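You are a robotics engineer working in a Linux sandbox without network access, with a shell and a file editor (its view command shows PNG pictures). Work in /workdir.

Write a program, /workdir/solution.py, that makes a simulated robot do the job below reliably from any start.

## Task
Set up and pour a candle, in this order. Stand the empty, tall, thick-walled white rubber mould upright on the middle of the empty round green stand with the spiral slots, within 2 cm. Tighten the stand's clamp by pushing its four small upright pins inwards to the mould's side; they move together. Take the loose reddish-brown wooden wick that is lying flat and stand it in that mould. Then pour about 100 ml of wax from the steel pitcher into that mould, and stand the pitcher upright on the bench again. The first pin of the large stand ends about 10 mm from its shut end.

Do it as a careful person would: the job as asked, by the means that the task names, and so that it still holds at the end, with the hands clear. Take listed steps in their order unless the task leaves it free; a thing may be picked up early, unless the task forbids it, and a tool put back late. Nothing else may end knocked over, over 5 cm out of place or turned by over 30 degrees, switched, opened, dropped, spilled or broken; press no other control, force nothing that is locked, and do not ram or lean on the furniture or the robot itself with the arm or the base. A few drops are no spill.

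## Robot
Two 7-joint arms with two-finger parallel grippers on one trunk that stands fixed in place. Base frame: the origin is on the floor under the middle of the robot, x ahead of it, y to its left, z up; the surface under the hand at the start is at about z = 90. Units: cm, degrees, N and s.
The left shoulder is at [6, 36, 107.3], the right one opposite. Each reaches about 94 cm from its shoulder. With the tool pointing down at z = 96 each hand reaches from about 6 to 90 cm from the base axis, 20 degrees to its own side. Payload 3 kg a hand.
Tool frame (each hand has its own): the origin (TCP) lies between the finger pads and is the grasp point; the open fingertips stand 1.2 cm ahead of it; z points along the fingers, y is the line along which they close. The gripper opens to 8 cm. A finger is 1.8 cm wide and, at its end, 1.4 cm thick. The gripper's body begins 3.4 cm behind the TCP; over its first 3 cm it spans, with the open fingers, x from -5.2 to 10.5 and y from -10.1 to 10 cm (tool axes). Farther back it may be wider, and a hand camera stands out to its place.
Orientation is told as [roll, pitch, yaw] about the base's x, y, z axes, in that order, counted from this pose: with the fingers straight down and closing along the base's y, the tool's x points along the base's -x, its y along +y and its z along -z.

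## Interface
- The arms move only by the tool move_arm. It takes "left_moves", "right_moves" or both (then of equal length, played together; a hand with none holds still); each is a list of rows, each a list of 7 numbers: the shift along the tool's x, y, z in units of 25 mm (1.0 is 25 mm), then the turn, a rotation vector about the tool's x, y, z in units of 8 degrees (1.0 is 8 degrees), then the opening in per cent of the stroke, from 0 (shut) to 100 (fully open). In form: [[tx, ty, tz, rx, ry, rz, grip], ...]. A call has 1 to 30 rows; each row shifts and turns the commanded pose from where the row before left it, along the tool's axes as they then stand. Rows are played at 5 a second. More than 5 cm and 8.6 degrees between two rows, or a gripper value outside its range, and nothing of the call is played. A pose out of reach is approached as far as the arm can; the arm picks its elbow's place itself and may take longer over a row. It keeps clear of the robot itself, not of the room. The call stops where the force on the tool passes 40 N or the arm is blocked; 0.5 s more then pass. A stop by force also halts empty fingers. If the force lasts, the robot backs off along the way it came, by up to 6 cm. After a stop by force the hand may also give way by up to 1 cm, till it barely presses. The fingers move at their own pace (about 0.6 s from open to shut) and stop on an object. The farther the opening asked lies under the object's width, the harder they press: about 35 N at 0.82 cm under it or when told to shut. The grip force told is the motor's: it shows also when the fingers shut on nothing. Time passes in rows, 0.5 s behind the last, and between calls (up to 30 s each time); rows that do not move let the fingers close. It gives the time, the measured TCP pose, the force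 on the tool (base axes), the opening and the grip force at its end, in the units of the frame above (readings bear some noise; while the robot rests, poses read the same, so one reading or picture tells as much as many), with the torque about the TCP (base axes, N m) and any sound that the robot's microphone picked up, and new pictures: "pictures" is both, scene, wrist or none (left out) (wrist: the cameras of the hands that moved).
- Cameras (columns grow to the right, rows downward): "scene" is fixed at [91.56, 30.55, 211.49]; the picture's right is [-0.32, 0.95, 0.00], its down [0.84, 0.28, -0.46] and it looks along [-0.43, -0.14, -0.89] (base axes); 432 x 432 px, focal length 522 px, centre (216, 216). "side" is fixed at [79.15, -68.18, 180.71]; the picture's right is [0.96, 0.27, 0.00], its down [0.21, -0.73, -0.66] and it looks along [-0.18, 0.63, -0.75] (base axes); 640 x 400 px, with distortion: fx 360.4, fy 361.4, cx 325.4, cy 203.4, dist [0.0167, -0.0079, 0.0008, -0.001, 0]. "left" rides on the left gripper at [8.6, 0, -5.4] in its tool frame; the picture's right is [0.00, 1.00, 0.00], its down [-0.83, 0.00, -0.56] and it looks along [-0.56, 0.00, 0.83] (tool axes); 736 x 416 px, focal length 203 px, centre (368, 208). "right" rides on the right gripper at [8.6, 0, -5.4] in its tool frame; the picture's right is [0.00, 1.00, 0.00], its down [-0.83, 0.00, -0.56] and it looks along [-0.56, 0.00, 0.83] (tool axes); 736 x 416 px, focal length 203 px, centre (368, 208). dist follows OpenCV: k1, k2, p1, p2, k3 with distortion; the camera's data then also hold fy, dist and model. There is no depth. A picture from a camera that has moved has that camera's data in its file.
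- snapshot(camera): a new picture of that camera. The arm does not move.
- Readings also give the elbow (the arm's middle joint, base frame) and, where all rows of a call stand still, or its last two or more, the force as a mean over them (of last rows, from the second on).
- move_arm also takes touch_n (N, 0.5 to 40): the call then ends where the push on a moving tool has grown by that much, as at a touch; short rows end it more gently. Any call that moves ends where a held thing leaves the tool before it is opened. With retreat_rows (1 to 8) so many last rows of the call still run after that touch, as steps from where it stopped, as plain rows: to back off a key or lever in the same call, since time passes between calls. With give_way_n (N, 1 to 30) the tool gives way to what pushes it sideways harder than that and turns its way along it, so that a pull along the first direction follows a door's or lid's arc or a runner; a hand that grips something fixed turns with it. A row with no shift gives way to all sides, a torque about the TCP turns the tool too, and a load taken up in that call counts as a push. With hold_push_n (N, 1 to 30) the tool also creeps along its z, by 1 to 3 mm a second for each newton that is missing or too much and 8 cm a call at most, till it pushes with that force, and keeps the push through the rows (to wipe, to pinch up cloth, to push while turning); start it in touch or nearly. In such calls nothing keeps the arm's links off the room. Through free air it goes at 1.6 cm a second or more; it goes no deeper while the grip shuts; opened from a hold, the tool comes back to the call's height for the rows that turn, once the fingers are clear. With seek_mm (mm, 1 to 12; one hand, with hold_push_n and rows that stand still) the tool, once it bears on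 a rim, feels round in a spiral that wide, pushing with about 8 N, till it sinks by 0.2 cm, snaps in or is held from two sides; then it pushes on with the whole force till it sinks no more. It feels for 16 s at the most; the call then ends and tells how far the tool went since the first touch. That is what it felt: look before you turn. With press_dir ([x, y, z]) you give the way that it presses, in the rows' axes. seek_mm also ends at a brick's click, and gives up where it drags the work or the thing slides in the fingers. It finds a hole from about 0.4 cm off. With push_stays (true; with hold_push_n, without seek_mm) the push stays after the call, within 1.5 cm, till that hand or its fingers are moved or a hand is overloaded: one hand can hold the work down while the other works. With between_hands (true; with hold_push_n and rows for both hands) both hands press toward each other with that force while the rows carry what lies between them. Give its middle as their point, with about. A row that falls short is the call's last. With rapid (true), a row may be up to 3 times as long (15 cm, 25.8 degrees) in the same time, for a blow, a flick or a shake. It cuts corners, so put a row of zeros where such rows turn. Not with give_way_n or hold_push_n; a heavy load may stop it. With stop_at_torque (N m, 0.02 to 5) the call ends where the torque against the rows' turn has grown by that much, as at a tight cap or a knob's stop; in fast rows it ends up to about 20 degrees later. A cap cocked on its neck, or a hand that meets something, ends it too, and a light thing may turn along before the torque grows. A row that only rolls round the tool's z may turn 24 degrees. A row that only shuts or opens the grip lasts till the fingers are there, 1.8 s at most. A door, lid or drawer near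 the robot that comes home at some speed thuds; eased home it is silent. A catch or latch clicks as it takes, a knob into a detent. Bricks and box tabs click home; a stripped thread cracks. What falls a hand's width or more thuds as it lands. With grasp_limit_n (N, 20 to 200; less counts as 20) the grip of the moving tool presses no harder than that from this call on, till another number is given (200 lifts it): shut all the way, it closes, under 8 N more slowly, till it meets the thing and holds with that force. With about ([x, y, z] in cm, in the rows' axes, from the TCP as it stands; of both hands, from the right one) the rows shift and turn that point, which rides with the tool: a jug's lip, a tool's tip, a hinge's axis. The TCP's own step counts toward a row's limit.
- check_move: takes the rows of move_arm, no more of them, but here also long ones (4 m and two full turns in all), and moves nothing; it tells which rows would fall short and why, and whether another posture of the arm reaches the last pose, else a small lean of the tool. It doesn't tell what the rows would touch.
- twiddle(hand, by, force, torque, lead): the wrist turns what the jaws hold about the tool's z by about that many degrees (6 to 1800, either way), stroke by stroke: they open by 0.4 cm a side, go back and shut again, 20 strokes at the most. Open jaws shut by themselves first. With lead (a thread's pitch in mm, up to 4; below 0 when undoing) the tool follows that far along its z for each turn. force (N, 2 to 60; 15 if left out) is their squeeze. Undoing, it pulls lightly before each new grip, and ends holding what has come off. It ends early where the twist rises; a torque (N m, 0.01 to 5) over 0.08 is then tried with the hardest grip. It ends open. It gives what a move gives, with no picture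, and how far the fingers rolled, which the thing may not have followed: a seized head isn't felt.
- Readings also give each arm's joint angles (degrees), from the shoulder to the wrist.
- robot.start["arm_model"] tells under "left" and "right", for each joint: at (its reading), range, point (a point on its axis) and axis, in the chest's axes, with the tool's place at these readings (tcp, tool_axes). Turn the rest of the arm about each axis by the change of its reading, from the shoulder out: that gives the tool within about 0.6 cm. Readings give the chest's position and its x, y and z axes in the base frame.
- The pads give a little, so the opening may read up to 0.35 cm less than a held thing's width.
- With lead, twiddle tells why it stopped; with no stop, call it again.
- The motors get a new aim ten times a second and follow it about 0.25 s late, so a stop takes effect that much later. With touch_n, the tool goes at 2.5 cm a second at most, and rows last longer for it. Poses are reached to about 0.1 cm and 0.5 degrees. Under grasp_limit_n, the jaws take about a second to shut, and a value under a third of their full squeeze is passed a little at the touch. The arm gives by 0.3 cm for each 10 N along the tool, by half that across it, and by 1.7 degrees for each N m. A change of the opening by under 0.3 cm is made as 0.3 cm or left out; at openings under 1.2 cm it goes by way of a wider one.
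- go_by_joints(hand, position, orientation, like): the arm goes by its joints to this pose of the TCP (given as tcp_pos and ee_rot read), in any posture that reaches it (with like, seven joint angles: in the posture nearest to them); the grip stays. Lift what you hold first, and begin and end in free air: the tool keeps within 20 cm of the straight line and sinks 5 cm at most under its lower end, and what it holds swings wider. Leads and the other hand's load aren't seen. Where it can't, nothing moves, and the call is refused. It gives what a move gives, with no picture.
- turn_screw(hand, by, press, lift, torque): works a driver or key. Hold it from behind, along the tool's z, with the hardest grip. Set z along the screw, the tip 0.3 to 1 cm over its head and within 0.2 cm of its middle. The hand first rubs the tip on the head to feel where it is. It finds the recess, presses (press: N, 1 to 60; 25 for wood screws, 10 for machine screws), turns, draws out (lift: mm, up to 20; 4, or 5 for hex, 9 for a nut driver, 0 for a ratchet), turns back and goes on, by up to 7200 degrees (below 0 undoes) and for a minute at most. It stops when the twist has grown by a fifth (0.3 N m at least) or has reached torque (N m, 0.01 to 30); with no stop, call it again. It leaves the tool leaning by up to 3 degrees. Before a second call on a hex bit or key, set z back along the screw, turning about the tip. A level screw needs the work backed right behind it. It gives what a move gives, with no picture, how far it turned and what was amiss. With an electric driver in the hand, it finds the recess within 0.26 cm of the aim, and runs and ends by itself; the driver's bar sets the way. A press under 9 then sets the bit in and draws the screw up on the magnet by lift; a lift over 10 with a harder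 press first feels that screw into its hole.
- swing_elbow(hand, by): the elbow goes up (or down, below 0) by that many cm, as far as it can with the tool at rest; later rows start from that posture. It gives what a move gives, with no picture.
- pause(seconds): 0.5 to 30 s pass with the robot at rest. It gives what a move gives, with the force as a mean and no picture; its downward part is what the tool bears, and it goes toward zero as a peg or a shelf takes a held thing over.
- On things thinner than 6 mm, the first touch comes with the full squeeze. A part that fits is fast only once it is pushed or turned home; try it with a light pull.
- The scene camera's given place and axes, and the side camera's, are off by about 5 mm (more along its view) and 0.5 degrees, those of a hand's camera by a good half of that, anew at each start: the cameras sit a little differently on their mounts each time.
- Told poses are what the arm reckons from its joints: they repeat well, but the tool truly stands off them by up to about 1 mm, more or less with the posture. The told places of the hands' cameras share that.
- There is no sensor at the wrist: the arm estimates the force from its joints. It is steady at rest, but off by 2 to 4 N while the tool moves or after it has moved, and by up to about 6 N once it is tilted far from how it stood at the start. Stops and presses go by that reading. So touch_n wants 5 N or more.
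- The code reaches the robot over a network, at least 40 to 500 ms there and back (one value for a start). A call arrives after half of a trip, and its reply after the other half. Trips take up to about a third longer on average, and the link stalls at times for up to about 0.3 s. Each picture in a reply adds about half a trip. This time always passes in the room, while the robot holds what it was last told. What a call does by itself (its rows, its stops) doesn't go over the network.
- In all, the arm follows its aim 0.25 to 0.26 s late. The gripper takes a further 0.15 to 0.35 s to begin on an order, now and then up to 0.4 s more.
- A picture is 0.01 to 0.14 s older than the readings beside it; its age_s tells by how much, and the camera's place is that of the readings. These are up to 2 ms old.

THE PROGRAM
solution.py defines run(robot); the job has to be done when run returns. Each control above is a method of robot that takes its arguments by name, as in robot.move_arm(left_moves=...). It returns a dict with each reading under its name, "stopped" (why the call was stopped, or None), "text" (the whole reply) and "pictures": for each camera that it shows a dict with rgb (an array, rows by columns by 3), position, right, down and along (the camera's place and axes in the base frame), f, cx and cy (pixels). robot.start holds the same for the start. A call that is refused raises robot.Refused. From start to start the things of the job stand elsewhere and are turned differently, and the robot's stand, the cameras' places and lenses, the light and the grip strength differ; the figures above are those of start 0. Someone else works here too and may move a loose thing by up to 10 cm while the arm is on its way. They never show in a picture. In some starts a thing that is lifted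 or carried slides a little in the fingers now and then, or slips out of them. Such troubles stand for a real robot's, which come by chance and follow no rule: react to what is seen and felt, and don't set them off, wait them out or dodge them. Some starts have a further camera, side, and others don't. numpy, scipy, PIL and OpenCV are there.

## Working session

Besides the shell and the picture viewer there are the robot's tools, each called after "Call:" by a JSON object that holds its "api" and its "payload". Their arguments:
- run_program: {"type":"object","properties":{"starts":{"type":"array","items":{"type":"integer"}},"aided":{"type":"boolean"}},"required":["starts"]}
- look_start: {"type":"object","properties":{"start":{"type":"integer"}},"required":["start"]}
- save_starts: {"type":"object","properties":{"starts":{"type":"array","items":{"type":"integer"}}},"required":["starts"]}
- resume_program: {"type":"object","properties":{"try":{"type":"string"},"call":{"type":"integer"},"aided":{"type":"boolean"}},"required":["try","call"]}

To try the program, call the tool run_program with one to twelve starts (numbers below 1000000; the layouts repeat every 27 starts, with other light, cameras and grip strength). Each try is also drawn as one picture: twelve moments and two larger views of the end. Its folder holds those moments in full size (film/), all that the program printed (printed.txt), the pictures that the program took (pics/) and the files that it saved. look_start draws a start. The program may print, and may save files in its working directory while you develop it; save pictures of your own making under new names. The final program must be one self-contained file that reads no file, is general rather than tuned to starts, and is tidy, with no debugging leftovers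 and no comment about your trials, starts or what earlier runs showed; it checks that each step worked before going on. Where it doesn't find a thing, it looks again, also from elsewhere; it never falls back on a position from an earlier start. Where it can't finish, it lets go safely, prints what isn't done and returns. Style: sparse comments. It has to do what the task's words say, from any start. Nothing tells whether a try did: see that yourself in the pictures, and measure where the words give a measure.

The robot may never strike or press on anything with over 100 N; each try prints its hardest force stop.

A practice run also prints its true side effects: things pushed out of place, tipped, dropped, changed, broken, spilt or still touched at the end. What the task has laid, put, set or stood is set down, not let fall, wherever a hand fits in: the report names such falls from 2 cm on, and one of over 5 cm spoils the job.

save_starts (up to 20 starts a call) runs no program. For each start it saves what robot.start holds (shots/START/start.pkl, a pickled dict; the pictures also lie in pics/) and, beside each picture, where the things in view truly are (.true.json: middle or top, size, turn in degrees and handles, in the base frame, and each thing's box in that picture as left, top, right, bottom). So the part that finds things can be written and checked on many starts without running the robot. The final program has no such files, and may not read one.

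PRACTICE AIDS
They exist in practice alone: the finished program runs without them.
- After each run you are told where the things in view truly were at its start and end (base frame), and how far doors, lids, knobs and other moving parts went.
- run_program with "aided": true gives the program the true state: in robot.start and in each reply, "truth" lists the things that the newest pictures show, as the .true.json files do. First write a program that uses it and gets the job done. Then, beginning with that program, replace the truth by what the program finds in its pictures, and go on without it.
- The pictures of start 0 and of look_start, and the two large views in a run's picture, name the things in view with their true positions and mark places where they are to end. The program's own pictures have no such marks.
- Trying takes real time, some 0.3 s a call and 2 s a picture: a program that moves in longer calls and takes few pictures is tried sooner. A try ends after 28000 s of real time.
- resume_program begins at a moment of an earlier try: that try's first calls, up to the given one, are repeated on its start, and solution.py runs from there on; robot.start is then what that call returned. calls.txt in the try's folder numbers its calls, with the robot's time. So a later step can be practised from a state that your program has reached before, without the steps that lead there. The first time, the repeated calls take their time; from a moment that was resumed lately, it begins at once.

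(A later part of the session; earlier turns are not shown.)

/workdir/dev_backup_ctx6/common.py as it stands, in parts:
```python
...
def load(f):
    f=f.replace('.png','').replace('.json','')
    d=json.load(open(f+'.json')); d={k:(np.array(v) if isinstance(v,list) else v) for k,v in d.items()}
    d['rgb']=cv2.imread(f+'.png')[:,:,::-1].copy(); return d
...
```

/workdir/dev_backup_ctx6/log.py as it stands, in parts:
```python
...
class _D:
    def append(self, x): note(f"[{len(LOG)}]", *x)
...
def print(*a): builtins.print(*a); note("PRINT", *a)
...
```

Call:
{"api": "run_program", "payload": {"starts": [68,69,70,71,72,73,74,75,76,77,78,79]}}

```text
start 68: the program ran to its end; ended at 202 s after 156 calls; force stops 0; side effects: none; picture: runs/036_start68/film.png
truly, at the start (base frame, cm): spare candle mould middle [65.0, -28.8, 93.5], turned -179.0 degrees; large centring stand top [55.0, 0.0, 91.5], turned -95.0 degrees; first pin of the large stand middle [55.0, -5.6, 91.9], slid to -0.5 (shut -0.6, open 1.9); spare wooden wick middle [45.0, -7.6, 90.4], turned 0.0 degrees; steel pouring pitcher middle [40.2, 31.4, 96.0], turned -4.0 degrees; bench casting area top [73.5, 0.0, 90.0], turned -90.0 degrees; vibrating plate middle [72.0, -56.0, 98.9], slid to 0.0 (shut -0.2, open 0.5); third pin of the large stand middle [55.0, 5.6, 91.9], slid to -0.5 (shut -0.6, open 1.9); vibrator switch middle [62.5, -57.0, 92.9], turned to -0.0 degrees (shut 0.0, open 50.0); vibrating table middle [72.0, -56.0, 93.5], turned -90.0 degrees; fourth pin of the large stand middle [49.4, 0.0, 91.9], slid to -0.5 (shut -0.6, open 1.9); second pin of the large stand middle [60.6, 0.0, 91.9], slid to -0.5 (shut -0.6, open 1.9); large stand spiral plate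 middle [55.0, -0.1, 91.2], turned to -14.0 degrees (shut -14.0, open 51.0); vibration dial middle [62.7, -62.2, 93.4], turned to 0.0 degrees (shut 0.0, open 120.0); large centring stand middle [55.0, 0.0, 90.4], turned -90.0 degrees; large finned lid mould middle [84.3, -21.7, 92.0], turned -98.0 degrees
truly, at the end (base frame, cm): spare candle mould middle [55.1, 0.2, 95.0], turned -65.0 degrees; large centring stand top [55.1, 0.2, 91.5], turned -69.0 degrees; first pin of the large stand middle [55.0, -4.5, 91.9], slid to 0.45 (shut -0.6, open 1.9); spare wooden wick middle [55.0, 0.3, 98.4], turned 0.0 degrees; steel pouring pitcher middle [45.9, 24.1, 96.0], turned -180.0 degrees; bench casting area top [73.5, 0.0, 90.0], turned -90.0 degrees; second pin of the large stand middle [59.8, 0.2, 91.9], slid to 0.45 (shut -0.6, open 1.9); fourth pin of the large stand middle [50.4, 0.3, 91.9], slid to 0.45 (shut -0.6, open 1.9); large stand spiral plate middle [55.1, 0.2, 91.2], turned to 12.4 degrees (shut -14.0, open 51.0); large centring stand middle [55.1, 0.2, 90.4], turned -90.0 degrees; flat disc casting middle [75.2, -10.9, 91.2], turned -90.0 degrees; large flat lid mould middle [75.2, -10.9, 90.7], turned -90.0 degrees; third pin of the large stand middle [55.1, 4.9, 91.9], slid to 0.45 (shut -0.6, open 1.9); flat pot lid middle [71.8, 0.5, 90.3], turned -90.0 degrees; ink pad middle [64.9, 40.5, 90.7], turned -90.0 degrees; thank-you card middle [65.5, 27.5, 90.0], turned -96.0 degrees
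truly, parts that move: first pin of the large stand slides from -6 (shut) to 19 (open) mm: -5 at the start, -5 to 4.5 on the way, 4.5 at the end; vibrating plate slides from -2 (shut) to 5 (open) mm: 0 at the start, 0 to 0 on the way, 0 at the end; third pin of the large stand slides from -6 (shut) to 19 (open) mm: -5 at the start, -5 to 4.5 on the way, 4.5 at the end; vibrator switch turns from 0 (shut) to 50 (open) degrees: -0 at the start, -0 to -0 on the way, -0 at the end; fourth pin of the large stand slides from -6 (shut) to 19 (open) mm: -5 at the start, -5 to 4.5 on the way, 4.5 at the end; second pin of the large stand slides from -6 (shut) to 19 (open) mm: -5 at the start, -5 to 4.5 on the way, 4.5 at the end; large stand spiral plate turns from -14 (shut) to 51 (open) degrees: -14 at the start, -14 to 12.4 on the way, 12.4 at the end; vibration dial turns from 0 (shut) to 120 (open) degrees: 0 at the start, 0 to 0 on the way, 0 at the end
Done; about 107 ml poured.

start 69: the program ran to its end; ended at 208 s after 148 calls; force stops 0; side effects: none; picture: runs/036_start69/film.png
truly, at the start (base frame, cm): spare candle mould middle [63.1, -21.4, 93.5], turned -89.0 degrees; large centring stand top [55.0, 5.0, 91.5], turned -95.0 degrees; first pin of the large stand middle [55.0, -0.7, 91.9], slid to -0.5 (shut -0.6, open 1.9); spare wooden wick middle [45.0, -2.6, 90.4], turned 0.0 degrees; steel pouring pitcher middle [40.3, 43.3, 96.0], turned -158.0 degrees; bench casting area top [73.5, 5.0, 90.0], turned -90.0 degrees; vibrating plate middle [72.0, -51.0, 98.9], slid to 0.0 (shut -0.2, open 0.5); third pin of the large stand middle [55.0, 10.6, 91.9], slid to -0.5 (shut -0.6, open 1.9); vibrator switch middle [62.5,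 -52.0, 92.9], turned to -0.0 degrees (shut 0.0, open 50.0); thank-you card middle [65.5, 32.5, 90.0], turned -96.0 degrees; small candle middle [78.8, 24.7, 93.3], turned 10.0 degrees; vibrating table middle [72.0, -51.0, 93.5], turned -90.0 degrees; small flat lid mould middle [72.3, 17.0, 90.5], turned -90.0 degrees; second pin of the large stand middle [60.6, 4.9, 91.9], slid to -0.5 (shut -0.6, open 1.9); wick bar middle [89.5, 28.4, 98.7], turned -91.0 degrees; large stand spiral plate middle [55.0, 4.9, 91.2], turned to -14.0 degrees (shut -14.0, open 51.0)
truly, at the end (base frame, cm): spare candle mould middle [55.1, 5.4, 95.0], turned 27.0 degrees; large centring stand top [55.1, 5.4, 91.5], turned -68.0 degrees; first pin of the large stand middle [55.1, 0.7, 91.9], slid to 0.47 (shut -0.6, open 1.9); spare wooden wick middle [55.2, 5.4, 98.4], turned 0.0 degrees; steel pouring pitcher middle [46.1, 29.4, 96.0], turned -180.0 degrees; bench casting area top [73.5, 5.0, 90.0], turned -90.0 degrees; fourth pin of the large stand middle [50.4, 5.4, 91.9], slid to 0.47 (shut -0.6, open 1.9); second pin of the large stand middle [59.7, 5.4, 91.9], slid to 0.47 (shut -0.6, open 1.9); large stand spiral plate middle [55.1, 5.4, 91.2], turned to 13.0 degrees (shut -14.0, open 51.0); large centring stand middle [55.1, 5.4, 90.4], turned -90.0 degrees; flat disc casting middle [75.2, -5.9, 91.2], turned -90.0 degrees; large flat lid mould middle [75.2, -5.9, 90.7], turned -90.0 degrees; third pin of the large stand middle [55.1, 10.1, 91.9], slid to 0.47 (shut -0.6, open 1.9); flat pot lid middle [71.8, 5.5, 90.3], turned -90.0 degrees; ink pad middle [64.9, 45.5, 90.7], turned -90.0 degrees; thank-you card middle [65.5, 32.5, 90.0], turned -96.0 degrees
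truly, parts that move: first pin of the large stand slides from -6 (shut) to 19 (open) mm: -5 at the start, -5 to 4.7 on the way, 4.7 at the end; vibrating plate slides from -2 (shut) to 5 (open) mm: 0 at the start, 0 to 0 on the way, 0 at the end; third pin of the large stand slides from -6 (shut) to 19 (open) mm: -5 at the start, -5 to 4.7 on the way, 4.7 at the end; vibrator switch turns from 0 (shut) to 50 (open) degrees: -0 at the start, -0 to -0 on the way, -0 at the end; second pin of the large stand slides from -6 (shut) to 19 (open) mm: -5 at the start, -5 to 4.7 on the way, 4.7 at the end; large stand spiral plate turns from -14 (shut) to 51 (open) degrees: -14 at the start, -14 to 13 on the way, 13 at the end; ink pad lid turns from 0 (shut) to 180 (open) degrees: 180 at the start, 180 to 180 on the way, 180 at the end; fourth pin of the large stand slides from -6 (shut) to 19 (open) mm: -5 at the start, -5 to 4.7 on the way, 4.7 at the end
Done; about 100 ml poured.

start 70: the program ran to its end; ended at 247 s after 164 calls; force stops 0; side effects: none; picture: runs/036_start70/film.png
truly, at the start (base frame, cm): spare candle mould middle [65.8, -28.3, 93.5], turned -178.0 degrees; large centring stand top [60.0, 5.0, 91.5], turned -95.0 degrees; first pin of the large stand middle [60.0, -0.7, 91.9], slid to -0.5 (shut -0.6, open 1.9); spare wooden wick middle [50.0, -2.6, 90.4], turned 0.0 degrees; steel pouring pitcher middle [44.8, 40.7, 96.0], turned 25.0 degrees; bench casting area top [78.5, 5.0, 90.0], turned -90.0 degrees; vibrating plate middle [77.0, -51.0, 98.9], slid to 0.0 (shut -0.2, open 0.5); vibrator switch middle [67.5, -52.0, 92.9], turned to -0.0 degrees (shut 0.0, open 50.0); vibrating table middle [77.0, -51.0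, 93.5], turned -90.0 degrees; vibration dial middle [67.7, -57.2, 93.4], turned to 0.0 degrees (shut 0.0, open 120.0); third pin of the large stand middle [60.0, 10.6, 91.9], slid to -0.5 (shut -0.6, open 1.9); fourth pin of the large stand middle [54.4, 5.0, 91.9], slid to -0.5 (shut -0.6, open 1.9); large stand spiral plate middle [60.0, 4.9, 91.2], turned to -14.0 degrees (shut -14.0, open 51.0); second pin of the large stand middle [65.6, 4.9, 91.9], slid to -0.5 (shut -0.6, open 1.9); large centring stand middle [60.0, 5.0, 90.4], turned -90.0 degrees; large finned lid mould middle [89.3, -16.7, 92.0], turned -98.0 degrees
truly, at the end (base frame, cm): spare candle mould middle [60.0, 5.4, 95.0], turned -63.0 degrees; large centring stand top [60.0, 5.4, 91.5], turned -68.0 degrees; first pin of the large stand middle [60.0, 0.8, 91.9], slid to 0.46 (shut -0.6, open 1.9); spare wooden wick middle [60.0, 5.5, 98.4], turned 0.0 degrees; steel pouring pitcher middle [51.9, 29.8, 96.0], turned -179.0 degrees; bench casting area top [78.5, 5.0, 90.0], turned -90.0 degrees; second pin of the large stand middle [64.7, 5.4, 91.9], slid to 0.46 (shut -0.6, open 1.9); large stand spiral plate middle [60.1, 5.4, 91.2], turned to 12.9 degrees (shut -14.0, open 51.0); large centring stand middle [60.0, 5.4, 90.4], turned -90.0 degrees; flat disc casting middle [80.2, -5.9, 91.2], turned -90.0 degrees; large flat lid mould middle [80.2, -5.9, 90.7], turned -90.0 degrees; third pin of the large stand middle [60.0, 10.1, 91.9], slid to 0.46 (shut -0.6, open 1.9); flat pot lid middle [76.8, 5.5, 90.3], turned -90.0 degrees; ink pad middle [69.9, 45.5, 90.7], turned -90.0 degrees; thank-you card middle [70.5, 32.5, 90.0], turned -96.0 degrees; large finned lid mould middle [89.3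, -16.7, 92.0], turned -98.0 degrees
truly, parts that move: first pin of the large stand slides from -6 (shut) to 19 (open) mm: -5 at the start, -5 to 4.6 on the way, 4.6 at the end; vibrating plate slides from -2 (shut) to 5 (open) mm: 0 at the start, 0 to 0 on the way, 0 at the end; vibrator switch turns from 0 (shut) to 50 (open) degrees: -0 at the start, -0 to -0 on the way, -0 at the end; vibration dial turns from 0 (shut) to 120 (open) degrees: 0 at the start, 0 to 0 on the way, 0 at the end; third pin of the large stand slides from -6 (shut) to 19 (open) mm: -5 at the start, -5 to 4.6 on the way, 4.6 at the end; fourth pin of the large stand slides from -6 (shut) to 19 (open) mm: -5 at the start, -5 to 4.6 on the way, 4.6 at the end; large stand spiral plate turns from -14 (shut) to 51 (open) degrees: -14 at the start, -14 to 12.9 on the way, 12.9 at the end; second pin of the large stand slides from -6 (shut) to 19 (open) mm: -5 at the start, -5 to 4.6 on the way, 4.6 at the end
Done; about 100 ml poured.

start 71: the program ran to its end; ended at 283 s after 164 calls; force stops 0; side effects: none; picture: runs/036_start71/film.png
truly, at the start (base frame, cm): spare candle mould middle [52.6, -21.2, 93.5], turned -5.0 degrees; large centring stand top [50.0, 0.0, 91.5], turned -95.0 degrees; first pin of the large stand middle [50.0, -5.6, 91.9], slid to -0.5 (shut -0.6, open 1.9); spare wooden wick middle [40.0, -7.6, 90.4], turned 0.0 degrees; steel pouring pitcher middle [41.1, 30.3, 96.0], turned -161.0 degrees; bench casting area top [68.5, 0.0, 90.0], turned -90.0 degrees; third pin of the large stand middle [50.0, 5.6, 91.9], slid to -0.5 (shut -0.6, open 1.9); second pin of the large stand middle [55.6, 0.0, 91.9], slid to -0.5 (shut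 -0.6, open 1.9); thank-you card middle [60.5, 27.5, 90.0], turned -96.0 degrees; fourth pin of the large stand middle [44.4, 0.0, 91.9], slid to -0.5 (shut -0.6, open 1.9); large stand spiral plate middle [50.0, -0.1, 91.2], turned to -14.0 degrees (shut -14.0, open 51.0); small flat lid mould middle [67.3, 12.0, 90.5], turned -90.0 degrees; large centring stand middle [50.0, 0.0, 90.4], turned -90.0 degrees; small candle middle [73.8, 19.7, 93.3], turned 10.0 degrees; vibrating plate middle [67.0, -56.0, 98.9], slid to 0.0 (shut -0.2, open 0.5); flat pot lid middle [66.8, 0.5, 90.3], turned -90.0 degrees
truly, at the end (base frame, cm): spare candle mould middle [50.0, 0.4, 95.0], turned 104.0 degrees; large centring stand top [50.0, 0.5, 91.5], turned -70.0 degrees; first pin of the large stand middle [50.0, -4.3, 91.9], slid to 0.4 (shut -0.6, open 1.9); spare wooden wick middle [49.9, 0.4, 98.4], turned 0.0 degrees; steel pouring pitcher middle [42.9, 25.1, 96.0], turned -180.0 degrees; bench casting area top [68.5, 0.0, 90.0], turned -90.0 degrees; second pin of the large stand middle [54.8, 0.4, 91.9], slid to 0.4 (shut -0.6, open 1.9); fourth pin of the large stand middle [45.3, 0.5, 91.9], slid to 0.4 (shut -0.6, open 1.9); large stand spiral plate middle [50.1, 0.4, 91.2], turned to 11.1 degrees (shut -14.0, open 51.0); large centring stand middle [50.0, 0.5, 90.4], turned -90.0 degrees; flat disc casting middle [70.2, -10.9, 91.2], turned -90.0 degrees; large flat lid mould middle [70.2, -10.9, 90.7], turned -90.0 degrees; third pin of the large stand middle [50.0, 5.2, 91.9], slid to 0.4 (shut -0.6, open 1.9); flat pot lid middle [66.8, 0.5, 90.3], turned -90.0 degrees; ink pad middle [59.9, 40.5, 90.7], turned -90.0 degrees; thank-you card middle [60.5, 27.5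, 90.0], turned -96.0 degrees
truly, parts that move: first pin of the large stand slides from -6 (shut) to 19 (open) mm: -5 at the start, -5 to 4 on the way, 4 at the end; third pin of the large stand slides from -6 (shut) to 19 (open) mm: -5 at the start, -5 to 4 on the way, 4 at the end; second pin of the large stand slides from -6 (shut) to 19 (open) mm: -5 at the start, -5 to 4 on the way, 4 at the end; fourth pin of the large stand slides from -6 (shut) to 19 (open) mm: -5 at the start, -5 to 4 on the way, 4 at the end; large stand spiral plate turns from -14 (shut) to 51 (open) degrees: -14 at the start, -14 to 11.1 on the way, 11.1 at the end; vibrating plate slides from -2 (shut) to 5 (open) mm: 0 at the start, 0 to 0 on the way, 0 at the end; ink pad lid turns from 0 (shut) to 180 (open) degrees: 180 at the start, 180 to 180 on the way, 180 at the end; vibrator switch turns from 0 (shut) to 50 (open) degrees: -0 at the start, -0 to -0 on the way, -0 at the end
Trying again: the mould's wall is not between the fingers
Done; about 98 ml poured.

start 72: the program ran to its end; ended at 210 s after 168 calls; force stops 0; side effects: none; picture: runs/036_start72/film.png
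truly, at the start (base frame, cm): spare candle mould middle [60.0, -19.5, 93.5], turned -83.0 degrees; large centring stand top [55.0, 10.0, 91.5], turned -95.0 degrees; first pin of the large stand middle [55.0, 4.4, 91.9], slid to -0.5 (shut -0.6, open 1.9); spare wooden wick middle [45.0, 2.4, 90.4], turned 0.0 degrees; steel pouring pitcher middle [45.0, 30.4, 96.0], turned 118.0 degrees; bench casting area top [73.5, 10.0, 90.0], turned -90.0 degrees; vibrating plate middle [72.0, -46.0, 98.9], slid to 0.0 (shut -0.2, open 0.5); vibrating table middle [72.0, -46.0, 93.5], turned -90.0 degrees; vibrator switch middle [62.5, -47.0, 92.9], turned to -0.0 degrees (shut 0.0, open 50.0); vibration dial middle [62.7, -52.2, 93.4], turned to 0.0 degrees (shut 0.0, open 120.0); large finned lid mould middle [84.3, -11.7, 92.0], turned -98.0 degrees; sponge middle [89.8, -32.1, 91.6]; third pin of the large stand middle [55.0, 15.6, 91.9], slid to -0.5 (shut -0.6, open 1.9); flat disc casting middle [75.2, -0.9, 91.2], turned -90.0 degrees; large flat lid mould middle [75.2, -0.9, 90.7], turned -90.0 degrees; fourth pin of the large stand middle [49.4, 10.0, 91.9], slid to -0.5 (shut -0.6, open 1.9)
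truly, at the end (base frame, cm): spare candle mould middle [55.1, 10.3, 95.0], turned 29.0 degrees; large centring stand top [55.0, 10.4, 91.5], turned -70.0 degrees; first pin of the large stand middle [55.0, 5.6, 91.9], slid to 0.41 (shut -0.6, open 1.9); spare wooden wick middle [55.2, 10.2, 98.4], turned 0.0 degrees; steel pouring pitcher middle [45.7, 31.4, 96.0], turned -179.0 degrees; bench casting area top [73.5, 10.0, 90.0], turned -90.0 degrees; fourth pin of the large stand middle [50.3, 10.4, 91.9], slid to 0.41 (shut -0.6, open 1.9); large stand spiral plate middle [55.1, 10.3, 91.2], turned to 11.4 degrees (shut -14.0, open 51.0); large centring stand middle [55.0, 10.4, 90.4], turned -90.0 degrees; flat disc casting middle [75.2, -0.9, 91.2], turned -90.0 degrees; large flat lid mould middle [75.2, -0.9, 90.7], turned -90.0 degrees; third pin of the large stand middle [55.1, 15.1, 91.9], slid to 0.41 (shut -0.6, open 1.9); flat pot lid middle [71.8, 10.5, 90.3], turned -90.0 degrees; ink pad middle [64.9, 50.5, 90.7], turned -90.0 degrees; thank-you card middle [65.5, 37.5, 90.0], turned -96.0 degrees; large finned lid mould middle [84.3, -11.7, 92.0], turned -98.0 degrees
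truly, parts that move: first pin of the large stand slides from -6 (shut) to 19 (open) mm: -5 at the start, -5 to 4.1 on the way, 4.1 at the end; vibrating plate slides from -2 (shut) to 5 (open) mm: 0 at the start, 0 to 0 on the way, 0 at the end; vibrator switch turns from 0 (shut) to 50 (open) degrees: -0 at the start, -0 to -0 on the way, -0 at the end; vibration dial turns from 0 (shut) to 120 (open) degrees: 0 at the start, 0 to 0 on the way, 0 at the end; third pin of the large stand slides from -6 (shut) to 19 (open) mm: -5 at the start, -5 to 4.1 on the way, 4.1 at the end; fourth pin of the large stand slides from -6 (shut) to 19 (open) mm: -5 at the start, -5 to 4.1 on the way, 4.1 at the end; second pin of the large stand slides from -6 (shut) to 19 (open) mm: -5 at the start, -5 to 4.1 on the way, 4.1 at the end; large stand spiral plate turns from -14 (shut) to 51 (open) degrees: -14 at the start, -14 to 11.4 on the way, 11.4 at the end
Trying again: the mould's wall is not between the fingers
Done; about 100 ml poured.

start 73: the program ran to its end; ended at 199 s after 151 calls; force stops 0; side effects: none; picture: runs/036_start73/film.png
truly, at the start (base frame, cm): spare candle mould middle [69.8, -26.0, 93.5], turned 178.0 degrees; large centring stand top [55.0, 0.0, 91.5], turned -95.0 degrees; first pin of the large stand middle [55.0, -5.6, 91.9], slid to -0.5 (shut -0.6, open 1.9); spare wooden wick middle [45.0, -7.6, 90.4], turned 0.0 degrees; steel pouring pitcher middle [43.1, 29.4, 96.0], turned 177.0 degrees; bench casting area top [73.5, 0.0, 90.0], turned -90.0 degrees; third pin of the large stand middle [55.0, 5.6, 91.9], slid to -0.5 (shut -0.6, open 1.9); fourth pin of the large stand middle [49.4, 0.0, 91.9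], slid to -0.5 (shut -0.6, open 1.9); large stand spiral plate middle [55.0, -0.1, 91.2], turned to -14.0 degrees (shut -14.0, open 51.0); second pin of the large stand middle [60.6, 0.0, 91.9], slid to -0.5 (shut -0.6, open 1.9); large centring stand middle [55.0, 0.0, 90.4], turned -90.0 degrees; flat disc casting middle [75.2, -10.9, 91.2], turned -90.0 degrees; large flat lid mould middle [75.2, -10.9, 90.7], turned -90.0 degrees; vibrating plate middle [72.0, -56.0, 98.9], slid to 0.0 (shut -0.2, open 0.5); large finned lid mould middle [84.3, -21.7, 92.0], turned -98.0 degrees; vibrator switch middle [62.5, -57.0, 92.9], turned to -0.0 degrees (shut 0.0, open 50.0)
truly, at the end (base frame, cm): spare candle mould middle [55.0, 0.5, 95.0], turned -71.0 degrees; large centring stand top [55.1, 0.5, 91.5], turned -70.0 degrees; first pin of the large stand middle [55.0, -4.2, 91.9], slid to 0.39 (shut -0.6, open 1.9); spare wooden wick middle [55.1, 0.5, 98.4], turned 0.0 degrees; steel pouring pitcher middle [45.6, 24.1, 96.0], turned 179.0 degrees; bench casting area top [73.5, 0.0, 90.0], turned -90.0 degrees; second pin of the large stand middle [59.8, 0.5, 91.9], slid to 0.39 (shut -0.6, open 1.9); fourth pin of the large stand middle [50.3, 0.6, 91.9], slid to 0.39 (shut -0.6, open 1.9); large stand spiral plate middle [55.1, 0.5, 91.2], turned to 10.9 degrees (shut -14.0, open 51.0); large centring stand middle [55.1, 0.5, 90.4], turned -90.0 degrees; flat disc casting middle [75.2, -10.9, 91.2], turned -90.0 degrees; large flat lid mould middle [75.2, -10.9, 90.7], turned -90.0 degrees; third pin of the large stand middle [55.1, 5.3, 91.9], slid to 0.39 (shut -0.6, open 1.9); flat pot lid middle [71.8, 0.5, 90.3], turned -90.0 degrees; ink pad middle [64.9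, 40.5, 90.7], turned -90.0 degrees; thank-you card middle [65.5, 27.5, 90.0], turned -96.0 degrees
truly, parts that move: first pin of the large stand slides from -6 (shut) to 19 (open) mm: -5 at the start, -5 to 3.9 on the way, 3.9 at the end; third pin of the large stand slides from -6 (shut) to 19 (open) mm: -5 at the start, -5 to 3.9 on the way, 3.9 at the end; fourth pin of the large stand slides from -6 (shut) to 19 (open) mm: -5 at the start, -5 to 3.9 on the way, 3.9 at the end; large stand spiral plate turns from -14 (shut) to 51 (open) degrees: -14 at the start, -14 to 10.9 on the way, 10.9 at the end; second pin of the large stand slides from -6 (shut) to 19 (open) mm: -5 at the start, -5 to 3.9 on the way, 3.9 at the end; vibrating plate slides from -2 (shut) to 5 (open) mm: 0 at the start, 0 to 0 on the way, 0 at the end; vibrator switch turns from 0 (shut) to 50 (open) degrees: -0 at the start, -0 to -0 on the way, -0 at the end; ink pad lid turns from 0 (shut) to 180 (open) degrees: 180 at the start, 180 to 180 on the way, 180 at the end
Done; about 104 ml poured.

start 74: the program ran to its end; ended at 185 s after 145 calls; force stops 0; side effects: none; picture: runs/036_start74/film.png
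truly, at the start (base frame, cm): spare candle mould middle [58.4, -13.5, 93.5], turned -96.0 degrees; large centring stand top [55.0, 5.0, 91.5], turned -95.0 degrees; first pin of the large stand middle [55.0, -0.6, 91.9], slid to -0.5 (shut -0.6, open 1.9); spare wooden wick middle [45.0, -2.6, 90.4], turned 0.0 degrees; steel pouring pitcher middle [46.8, 30.8, 96.0], turned -91.0 degrees; bench casting area top [73.5, 5.0, 90.0], turned -90.0 degrees; vibrating plate middle [72.0, -51.0, 98.9], slid to 0.0 (shut -0.2, open 0.5); vibrator switch middle [62.5, -52.0, 92.9], turned to -0.0 degrees (shut 0.0, open 50.0); vibrating table middle [72.0, -51.0, 93.5], turned -90.0 degrees; vibration dial middle [62.7, -57.2, 93.4], turned to 0.0 degrees (shut 0.0, open 120.0); large finned lid mould middle [84.3, -16.7, 92.0], turned -98.0 degrees; third pin of the large stand middle [55.0, 10.6, 91.9], slid to -0.5 (shut -0.6, open 1.9); flat disc casting middle [75.2, -5.9, 91.2], turned -90.0 degrees; large flat lid mould middle [75.2, -5.9, 90.7], turned -90.0 degrees; fourth pin of the large stand middle [49.4, 5.0, 91.9], slid to -0.5 (shut -0.6, open 1.9); sponge middle [89.8, -37.1, 91.6]
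truly, at the end (base frame, cm): spare candle mould middle [55.1, 5.5, 95.0], turned 19.0 degrees; large centring stand top [55.1, 5.5, 91.5], turned -69.0 degrees; first pin of the large stand middle [55.1, 0.8, 91.9], slid to 0.44 (shut -0.6, open 1.9); spare wooden wick middle [55.1, 5.5, 98.4], turned 0.0 degrees; steel pouring pitcher middle [48.1, 29.6, 96.0], turned -179.0 degrees; bench casting area top [73.5, 5.0, 90.0], turned -90.0 degrees; fourth pin of the large stand middle [50.4, 5.5, 91.9], slid to 0.44 (shut -0.6, open 1.9); second pin of the large stand middle [59.8, 5.5, 91.9], slid to 0.44 (shut -0.6, open 1.9); large stand spiral plate middle [55.1, 5.5, 91.2], turned to 12.1 degrees (shut -14.0, open 51.0); large centring stand middle [55.1, 5.5, 90.4], turned -90.0 degrees; flat disc casting middle [75.2, -5.9, 91.2], turned -90.0 degrees; large flat lid mould middle [75.2, -5.9, 90.7], turned -90.0 degrees; third pin of the large stand middle [55.1, 10.2, 91.9], slid to 0.44 (shut -0.6, open 1.9); flat pot lid middle [71.8, 5.5, 90.3], turned -90.0 degrees; ink pad middle [64.9, 45.5, 90.7], turned -90.0 degrees; thank-you card middle [65.5, 32.5, 90.0], turned -96.0 degrees
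truly, parts that move: first pin of the large stand slides from -6 (shut) to 19 (open) mm: -5 at the start, -5 to 4.4 on the way, 4.4 at the end; vibrating plate slides from -2 (shut) to 5 (open) mm: 0 at the start, 0 to 0 on the way, 0 at the end; vibrator switch turns from 0 (shut) to 50 (open) degrees: -0 at the start, -0 to -0 on the way, -0 at the end; vibration dial turns from 0 (shut) to 120 (open) degrees: 0 at the start, 0 to 0 on the way, 0 at the end; third pin of the large stand slides from -6 (shut) to 19 (open) mm: -5 at the start, -5 to 4.4 on the way, 4.4 at the end; fourth pin of the large stand slides from -6 (shut) to 19 (open) mm: -5 at the start, -5 to 4.4 on the way, 4.4 at the end; ink pad lid turns from 0 (shut) to 180 (open) degrees: 180 at the start, 180 to 180 on the way, 180 at the end; second pin of the large stand slides from -6 (shut) to 19 (open) mm: -5 at the start, -5 to 4.4 on the way, 4.4 at the end
Done; about 98 ml poured.

start 75: the program ran to its end; ended at 247 s after 149 calls; force stops 0; side effects: none; picture: runs/036_start75/film.png
truly, at the start (base frame, cm): spare candle mould middle [66.7, -26.4, 93.5], turned -86.0 degrees; large centring stand top [55.0, 0.0, 91.5], turned -95.0 degrees; first pin of the large stand middle [55.0, -5.6, 91.9], slid to -0.5 (shut -0.6, open 1.9); spare wooden wick middle [45.0, -7.6, 90.4], turned 0.0 degrees; steel pouring pitcher middle [38.2, 35.3, 96.0], turned 100.0 degrees; bench casting area top [73.5, 0.0, 90.0], turned -90.0 degrees; third pin of the large stand middle [55.0, 5.6, 91.9], slid to -0.5 (shut -0.6, open 1.9); fourth pin of the large stand middle [49.4, 0.0, 91.9], slid to -0.5 (shut -0.6, open 1.9); thank-you card middle [65.5, 27.5, 90.0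], turned -96.0 degrees; large stand spiral plate middle [55.0, -0.1, 91.2], turned to -14.0 degrees (shut -14.0, open 51.0); second pin of the large stand middle [60.6, 0.0, 91.9], slid to -0.5 (shut -0.6, open 1.9); large centring stand middle [55.0, 0.0, 90.4], turned -90.0 degrees; small flat lid mould middle [72.3, 12.0, 90.5], turned -90.0 degrees; vibrating plate middle [72.0, -56.0, 98.9], slid to 0.0 (shut -0.2, open 0.5); small candle middle [78.8, 19.7, 93.3], turned 10.0 degrees; vibrator switch middle [62.5, -57.0, 92.9], turned to -0.0 degrees (shut 0.0, open 50.0)
truly, at the end (base frame, cm): spare candle mould middle [55.0, 0.5, 95.0], turned 28.0 degrees; large centring stand top [55.0, 0.5, 91.5], turned -68.0 degrees; first pin of the large stand middle [55.0, -4.2, 91.9], slid to 0.47 (shut -0.6, open 1.9); spare wooden wick middle [55.0, 0.5, 98.4], turned 0.0 degrees; steel pouring pitcher middle [45.3, 24.0, 96.0], turned 178.0 degrees; bench casting area top [73.5, 0.0, 90.0], turned -90.0 degrees; fourth pin of the large stand middle [50.3, 0.5, 91.9], slid to 0.47 (shut -0.6, open 1.9); second pin of the large stand middle [59.7, 0.5, 91.9], slid to 0.47 (shut -0.6, open 1.9); large stand spiral plate middle [55.1, 0.5, 91.2], turned to 12.9 degrees (shut -14.0, open 51.0); large centring stand middle [55.0, 0.5, 90.4], turned -90.0 degrees; flat disc casting middle [75.2, -10.9, 91.2], turned -90.0 degrees; large flat lid mould middle [75.2, -10.9, 90.7], turned -90.0 degrees; third pin of the large stand middle [55.0, 5.2, 91.9], slid to 0.47 (shut -0.6, open 1.9); flat pot lid middle [71.8, 0.5, 90.3], turned -90.0 degrees; ink pad middle [64.9, 40.5, 90.7], turned -90.0 degrees; thank-you card middle [65.5, 27.5, 90.0], turned -96.0 degrees
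truly, parts that move: first pin of the large stand slides from -6 (shut) to 19 (open) mm: -5 at the start, -5 to 4.7 on the way, 4.7 at the end; third pin of the large stand slides from -6 (shut) to 19 (open) mm: -5 at the start, -5 to 4.7 on the way, 4.7 at the end; fourth pin of the large stand slides from -6 (shut) to 19 (open) mm: -5 at the start, -5 to 4.7 on the way, 4.7 at the end; large stand spiral plate turns from -14 (shut) to 51 (open) degrees: -14 at the start, -14 to 13 on the way, 12.9 at the end; second pin of the large stand slides from -6 (shut) to 19 (open) mm: -5 at the start, -5 to 4.7 on the way, 4.7 at the end; vibrating plate slides from -2 (shut) to 5 (open) mm: 0 at the start, 0 to 0 on the way, 0 at the end; vibrator switch turns from 0 (shut) to 50 (open) degrees: -0 at the start, -0 to -0 on the way, -0 at the end; ink pad lid turns from 0 (shut) to 180 (open) degrees: 180 at the start, 180 to 180 on the way, 180 at the end
Done; about 101 ml poured.

start 76: the program ran to its end; ended at 253 s after 159 calls; force stops 0; side effects: none; picture: runs/036_start76/film.png
truly, at the start (base frame, cm): spare candle mould middle [59.0, -22.0, 93.5], turned -90.0 degrees; large centring stand top [55.0, 0.0, 91.5], turned -95.0 degrees; spare wooden wick middle [45.0, -7.6, 90.4], turned 0.0 degrees; steel pouring pitcher middle [39.2, 10.7, 96.0], turned 100.0 degrees; bench casting area top [73.5, 0.0, 90.0], turned -90.0 degrees; fourth pin of the large stand middle [49.4, 0.0, 91.9], slid to -0.5 (shut -0.6, open 1.9); large stand spiral plate middle [55.0, -0.1, 91.2], turned to -14.0 degrees (shut -14.0, open 51.0); second pin of the large stand middle [60.6, -0.1, 91.9], slid to -0.5 (shut -0.6, open 1.9); large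 centring stand middle [55.0, 0.0, 90.4], turned -90.0 degrees; thank-you card middle [65.5, 27.5, 90.0], turned -96.0 degrees; small flat lid mould middle [72.3, 12.0, 90.5], turned -90.0 degrees
truly, at the end (base frame, cm): spare candle mould middle [55.0, 0.2, 95.0], turned 25.0 degrees; large centring stand top [55.0, 0.2, 91.5], turned -69.0 degrees; first pin of the large stand middle [54.9, -4.5, 91.9], slid to 0.46 (shut -0.6, open 1.9); spare wooden wick middle [54.9, 0.4, 98.4], turned 0.0 degrees; steel pouring pitcher middle [45.8, 17.3, 96.0], turned -178.0 degrees; bench casting area top [73.5, 0.0, 90.0], turned -90.0 degrees; second pin of the large stand middle [59.7, 0.1, 91.9], slid to 0.46 (shut -0.6, open 1.9); fourth pin of the large stand middle [50.3, 0.2, 91.9], slid to 0.46 (shut -0.6, open 1.9); large stand spiral plate middle [55.1, 0.1, 91.2], turned to 12.7 degrees (shut -14.0, open 51.0); large centring stand middle [55.0, 0.2, 90.4], turned -91.0 degrees; flat disc casting middle [75.2, -10.9, 91.2], turned -90.0 degrees; large flat lid mould middle [75.2, -10.9, 90.7], turned -90.0 degrees; third pin of the large stand middle [55.0, 4.9, 91.9], slid to 0.46 (shut -0.6, open 1.9); flat pot lid middle [71.8, 0.5, 90.3], turned -90.0 degrees; ink pad middle [64.9, 40.5, 90.7], turned -90.0 degrees; thank-you card middle [65.5, 27.5, 90.0], turned -96.0 degrees
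truly, parts that move: fourth pin of the large stand slides from -6 (shut) to 19 (open) mm: -5 at the start, -5 to 4.6 on the way, 4.6 at the end; large stand spiral plate turns from -14 (shut) to 51 (open) degrees: -14 at the start, -14 to 12.8 on the way, 12.7 at the end; second pin of the large stand slides from -6 (shut) to 19 (open) mm: -5 at the start, -5 to 4.6 on the way, 4.6 at the end; ink pad lid turns from 0 (shut) to 180 (open) degrees: 180 at the start, 180 to 180 on the way, 180 at the end; third pin of the large stand slides from -6 (shut) to 19 (open) mm: -5 at the start, -5 to 4.6 on the way, 4.6 at the end; first pin of the large stand slides from -6 (shut) to 19 (open) mm: -5 at the start, -5 to 4.6 on the way, 4.6 at the end; vibrating plate slides from -2 (shut) to 5 (open) mm: 0 at the start, 0 to 0 on the way, 0 at the end; vibrator switch turns from 0 (shut) to 50 (open) degrees: -0 at the start, -0 to -0 on the way, -0 at the end
Done; about 98 ml poured.

start 77: the program ran to its end; ended at 190 s after 147 calls; force stops 0; side effects: none; picture: runs/036_start77/film.png
truly, at the start (base frame, cm): spare candle mould middle [62.3, -20.2, 93.5], turned 84.0 degrees; large centring stand top [60.0, 5.0, 91.5], turned -95.0 degrees; first pin of the large stand middle [60.0, -0.7, 91.9], slid to -0.5 (shut -0.6, open 1.9); spare wooden wick middle [50.0, -2.6, 90.4], turned 0.0 degrees; steel pouring pitcher middle [46.4, 22.5, 96.0], turned -44.0 degrees; bench casting area top [78.5, 5.0, 90.0], turned -90.0 degrees; third pin of the large stand middle [60.0, 10.6, 91.9], slid to -0.5 (shut -0.6, open 1.9); fourth pin of the large stand middle [54.4, 5.0, 91.9], slid to -0.5 (shut -0.6, open 1.9); large stand spiral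 plate middle [60.0, 4.9, 91.2], turned to -14.0 degrees (shut -14.0, open 51.0); large centring stand middle [60.0, 5.0, 90.4], turned -90.0 degrees; second pin of the large stand middle [65.6, 4.9, 91.9], slid to -0.5 (shut -0.6, open 1.9); vibrating plate middle [77.0, -51.0, 98.9], slid to 0.0 (shut -0.2, open 0.5); thank-you card middle [70.5, 32.5, 90.0], turned -96.0 degrees; vibrator switch middle [67.5, -52.0, 92.9], turned to -0.0 degrees (shut 0.0, open 50.0); small flat lid mould middle [77.3, 17.0, 90.5], turned -90.0 degrees; vibrating table middle [77.0, -51.0, 93.5], turned -90.0 degrees
truly, at the end (base frame, cm): spare candle mould middle [60.1, 5.2, 95.0], turned -164.0 degrees; large centring stand top [60.1, 5.2, 91.5], turned -69.0 degrees; first pin of the large stand middle [60.0, 0.5, 91.9], slid to 0.43 (shut -0.6, open 1.9); spare wooden wick middle [60.0, 5.3, 98.4], turned 0.0 degrees; steel pouring pitcher middle [50.4, 23.0, 96.0], turned 180.0 degrees; bench casting area top [78.5, 5.0, 90.0], turned -90.0 degrees; fourth pin of the large stand middle [55.3, 5.2, 91.9], slid to 0.43 (shut -0.6, open 1.9); second pin of the large stand middle [64.8, 5.2, 91.9], slid to 0.43 (shut -0.6, open 1.9); large stand spiral plate middle [60.1, 5.2, 91.2], turned to 11.9 degrees (shut -14.0, open 51.0); large centring stand middle [60.1, 5.2, 90.4], turned -90.0 degrees; flat disc casting middle [80.2, -5.9, 91.2], turned -90.0 degrees; large flat lid mould middle [80.2, -5.9, 90.7], turned -90.0 degrees; third pin of the large stand middle [60.1, 9.9, 91.9], slid to 0.43 (shut -0.6, open 1.9); flat pot lid middle [76.8, 5.5, 90.3], turned -90.0 degrees; ink pad middle [69.9, 45.5, 90.7], turned -90.0 degrees; thank-you card middle [70.5, 32.5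, 90.0], turned -96.0 degrees
truly, parts that move: first pin of the large stand slides from -6 (shut) to 19 (open) mm: -5 at the start, -5 to 4.3 on the way, 4.3 at the end; third pin of the large stand slides from -6 (shut) to 19 (open) mm: -5 at the start, -5 to 4.3 on the way, 4.3 at the end; fourth pin of the large stand slides from -6 (shut) to 19 (open) mm: -5 at the start, -5 to 4.3 on the way, 4.3 at the end; large stand spiral plate turns from -14 (shut) to 51 (open) degrees: -14 at the start, -14 to 11.9 on the way, 11.9 at the end; second pin of the large stand slides from -6 (shut) to 19 (open) mm: -5 at the start, -5 to 4.3 on the way, 4.3 at the end; vibrating plate slides from -2 (shut) to 5 (open) mm: 0 at the start, 0 to 0 on the way, 0 at the end; vibrator switch turns from 0 (shut) to 50 (open) degrees: -0 at the start, -0 to -0 on the way, -0 at the end; ink pad lid turns from 0 (shut) to 180 (open) degrees: 180 at the start, 180 to 180 on the way, 180 at the end
Done; about 100 ml poured.

start 78: the program ran to its end; ended at 187 s after 147 calls; force stops 0; side effects: none; picture: runs/036_start78/film.png
truly, at the start (base frame, cm): spare candle mould middle [64.0, -17.0, 93.5], turned -90.0 degrees; large centring stand top [60.0, 5.0, 91.5], turned -95.0 degrees; spare wooden wick middle [50.0, -2.6, 90.4], turned 0.0 degrees; steel pouring pitcher middle [46.6, 24.2, 96.0], turned -32.0 degrees; bench casting area top [78.5, 5.0, 90.0], turned -90.0 degrees; fourth pin of the large stand middle [54.4, 5.0, 91.9], slid to -0.5 (shut -0.6, open 1.9); large stand spiral plate middle [60.0, 4.9, 91.2], turned to -14.0 degrees (shut -14.0, open 51.0); large centring stand middle [60.0, 5.0, 90.4], turned -90.0 degrees
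truly, at the end (base frame, cm): spare candle mould middle [60.0, 5.3, 95.0], turned 24.0 degrees; large centring stand top [60.0, 5.3, 91.5], turned -69.0 degrees; first pin of the large stand middle [60.0, 0.6, 91.9], slid to 0.44 (shut -0.6, open 1.9); spare wooden wick middle [59.9, 5.3, 98.4], turned 0.0 degrees; steel pouring pitcher middle [49.5, 23.9, 96.0], turned -180.0 degrees; bench casting area top [78.5, 5.0, 90.0], turned -90.0 degrees; second pin of the large stand middle [64.7, 5.3, 91.9], slid to 0.44 (shut -0.6, open 1.9); fourth pin of the large stand middle [55.3, 5.3, 91.9], slid to 0.44 (shut -0.6, open 1.9); large stand spiral plate middle [60.1, 5.3, 91.2], turned to 12.2 degrees (shut -14.0, open 51.0); large centring stand middle [60.0, 5.3, 90.4], turned -90.0 degrees; flat disc casting middle [80.2, -5.9, 91.2], turned -90.0 degrees; large flat lid mould middle [80.2, -5.9, 90.7], turned -90.0 degrees; third pin of the large stand middle [60.0, 10.0, 91.9], slid to 0.44 (shut -0.6, open 1.9); flat pot lid middle [76.8, 5.5, 90.3], turned -90.0 degrees; ink pad middle [69.9, 45.5, 90.7], turned -90.0 degrees; thank-you card middle [70.5, 32.5, 90.0], turned -96.0 degrees
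truly, parts that move: fourth pin of the large stand slides from -6 (shut) to 19 (open) mm: -5 at the start, -5 to 4.4 on the way, 4.4 at the end; large stand spiral plate turns from -14 (shut) to 51 (open) degrees: -14 at the start, -14 to 12.2 on the way, 12.2 at the end; ink pad lid turns from 0 (shut) to 180 (open) degrees: 180 at the start, 180 to 180 on the way, 180 at the end; third pin of the large stand slides from -6 (shut) to 19 (open) mm: -5 at the start, -5 to 4.4 on the way, 4.4 at the end; first pin of the large stand slides from -6 (shut) to 19 (open) mm: -5 at the start, -5 to 4.4 on the way, 4.4 at the end; second pin of the large stand slides from -6 (shut) to 19 (open) mm: -5 at the start, -5 to 4.4 on the way, 4.4 at the end; vibrating plate slides from -2 (shut) to 5 (open) mm: 0 at the start, 0 to 0 on the way, 0 at the end; vibrator switch turns from 0 (shut) to 50 (open) degrees: -0 at the start, -0 to -0 on the way, -0 at the end
Done; about 101 ml poured.

start 79: the program ran to its end; ended at 198 s after 156 calls; force stops 0; side effects: none; picture: runs/036_start79/film.png
truly, at the start (base frame, cm): spare candle mould middle [67.3, -21.7, 93.5], turned 92.0 degrees; large centring stand top [60.0, 5.0, 91.5], turned -95.0 degrees; first pin of the large stand middle [60.0, -0.6, 91.9], slid to -0.5 (shut -0.6, open 1.9); spare wooden wick middle [50.0, -2.6, 90.4], turned 0.0 degrees; steel pouring pitcher middle [43.3, 16.2, 96.0], turned -5.0 degrees; bench casting area top [78.5, 5.0, 90.0], turned -90.0 degrees; third pin of the large stand middle [60.0, 10.6, 91.9], slid to -0.5 (shut -0.6, open 1.9); thank-you card middle [70.5, 32.5, 90.0], turned -96.0 degrees; small candle middle [83.8, 24.7, 93.3], turned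 10.0 degrees; small flat lid mould middle [77.3, 17.0, 90.5], turned -90.0 degrees; second pin of the large stand middle [65.6, 5.0, 91.9], slid to -0.5 (shut -0.6, open 1.9); large stand spiral plate middle [60.0, 4.9, 91.2], turned to -14.0 degrees (shut -14.0, open 51.0); fourth pin of the large stand middle [54.4, 5.0, 91.9], slid to -0.5 (shut -0.6, open 1.9); large centring stand middle [60.0, 5.0, 90.4], turned -90.0 degrees; vibrating plate middle [77.0, -51.0, 98.9], slid to 0.0 (shut -0.2, open 0.5); ink pad middle [69.9, 45.5, 90.7], turned -90.0 degrees
truly, at the end (base frame, cm): spare candle mould middle [60.1, 5.4, 95.0], turned -154.0 degrees; large centring stand top [60.1, 5.4, 91.5], turned -68.0 degrees; first pin of the large stand middle [60.0, 0.7, 91.9], slid to 0.47 (shut -0.6, open 1.9); spare wooden wick middle [60.1, 5.4, 98.4], turned 0.0 degrees; steel pouring pitcher middle [51.4, 21.7, 96.0], turned -175.0 degrees; bench casting area top [78.5, 5.0, 90.0], turned -90.0 degrees; second pin of the large stand middle [64.7, 5.3, 91.9], slid to 0.47 (shut -0.6, open 1.9); fourth pin of the large stand middle [55.4, 5.4, 91.9], slid to 0.47 (shut -0.6, open 1.9); large stand spiral plate middle [60.1, 5.3, 91.2], turned to 13.0 degrees (shut -14.0, open 51.0); large centring stand middle [60.1, 5.4, 90.4], turned -90.0 degrees; flat disc casting middle [80.2, -5.9, 91.2], turned -90.0 degrees; large flat lid mould middle [80.2, -5.9, 90.7], turned -90.0 degrees; third pin of the large stand middle [60.1, 10.0, 91.9], slid to 0.47 (shut -0.6, open 1.9); flat pot lid middle [76.8, 5.5, 90.3], turned -90.0 degrees; ink pad middle [69.9, 45.5, 90.7], turned -90.0 degrees; thank-you card middle [70.5, 32.5, 90.0], turned -96.0 degrees
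truly, parts that move: first pin of the large stand slides from -6 (shut) to 19 (open) mm: -5 at the start, -5 to 4.7 on the way, 4.7 at the end; third pin of the large stand slides from -6 (shut) to 19 (open) mm: -5 at the start, -5 to 4.7 on the way, 4.7 at the end; second pin of the large stand slides from -6 (shut) to 19 (open) mm: -5 at the start, -5 to 4.7 on the way, 4.7 at the end; large stand spiral plate turns from -14 (shut) to 51 (open) degrees: -14 at the start, -14 to 13 on the way, 13 at the end; fourth pin of the large stand slides from -6 (shut) to 19 (open) mm: -5 at the start, -5 to 4.7 on the way, 4.7 at the end; vibrating plate slides from -2 (shut) to 5 (open) mm: 0 at the start, 0 to 0 on the way, 0 at the end; ink pad lid turns from 0 (shut) to 180 (open) degrees: 180 at the start, 180 to 180 on the way, 180 at the end; vibrator switch turns from 0 (shut) to 50 (open) degrees: -0 at the start, -0 to -0 on the way, -0 at the end
Done; about 101 ml poured.
```

```bash
cd /workdir; python3 dev/levels.py '036_*'; python3 - <<'E'
import glob,json,numpy as np
from PIL import Image
Image.open('view/a.png').resize((928,725)).save('view/levels.png')
rows=[]
for r in ('runs/036_start71','runs/036_start72'):
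    fs=sorted(glob.glob(r+'/pics/*_right.json'))[2:12]
    z=[json.load(open(f))['position'][2] for f in fs]
    i=next(k for k,h in enumerate(z) if h<101.5)
    print(r,[(f[-14:-11],json.load(open(f))['position']) for f in fs[i-1:i+2]])
    rows.append(np.hstack([np.array(Image.open(f[:-5]+'.png').convert('RGB').resize((442,250))) for f in fs[i-1:i+2]]))
Image.fromarray(np.vstack(rows)).save('view/retry.png')
E
cmp solution.py runs/036_start79/solution.py && echo same
```

```text
runs/036_start71 [('019', [48.5, -12.8, 107.91]), ('021', [48.55, -12.85, 100.41]), ('028', [46.18, -28.01, 125.56])]
runs/036_start72 [('017', [55.84, -11.13, 107.96]), ('020', [55.81, -11.08, 100.37]), ('026', [50.97, -17.98, 125.52])]
same
```

View /workdir/view/levels.png

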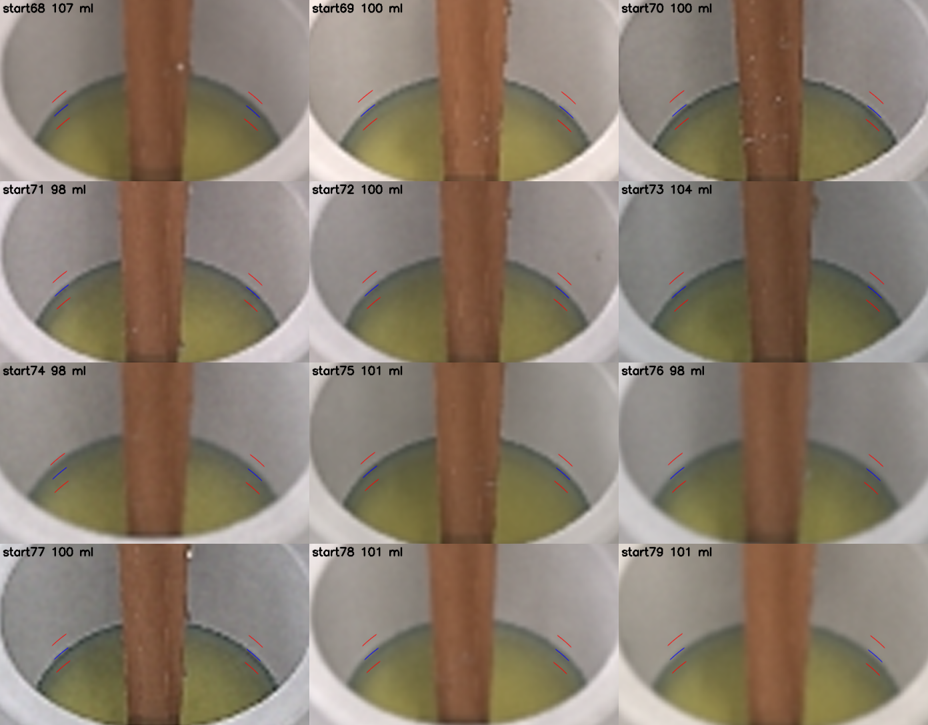

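View /workdir/view/retry.png

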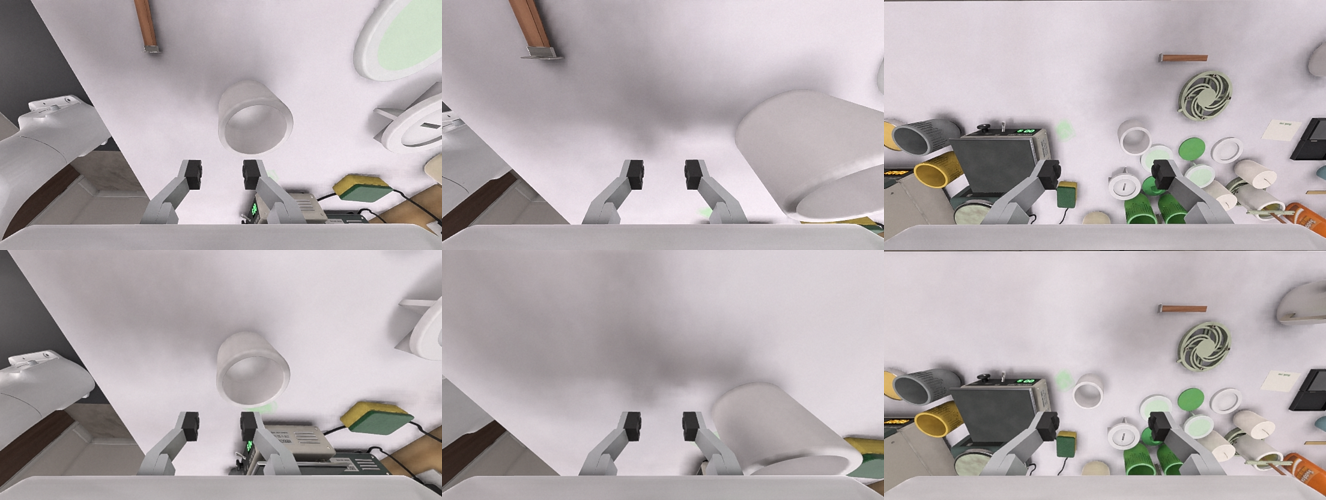

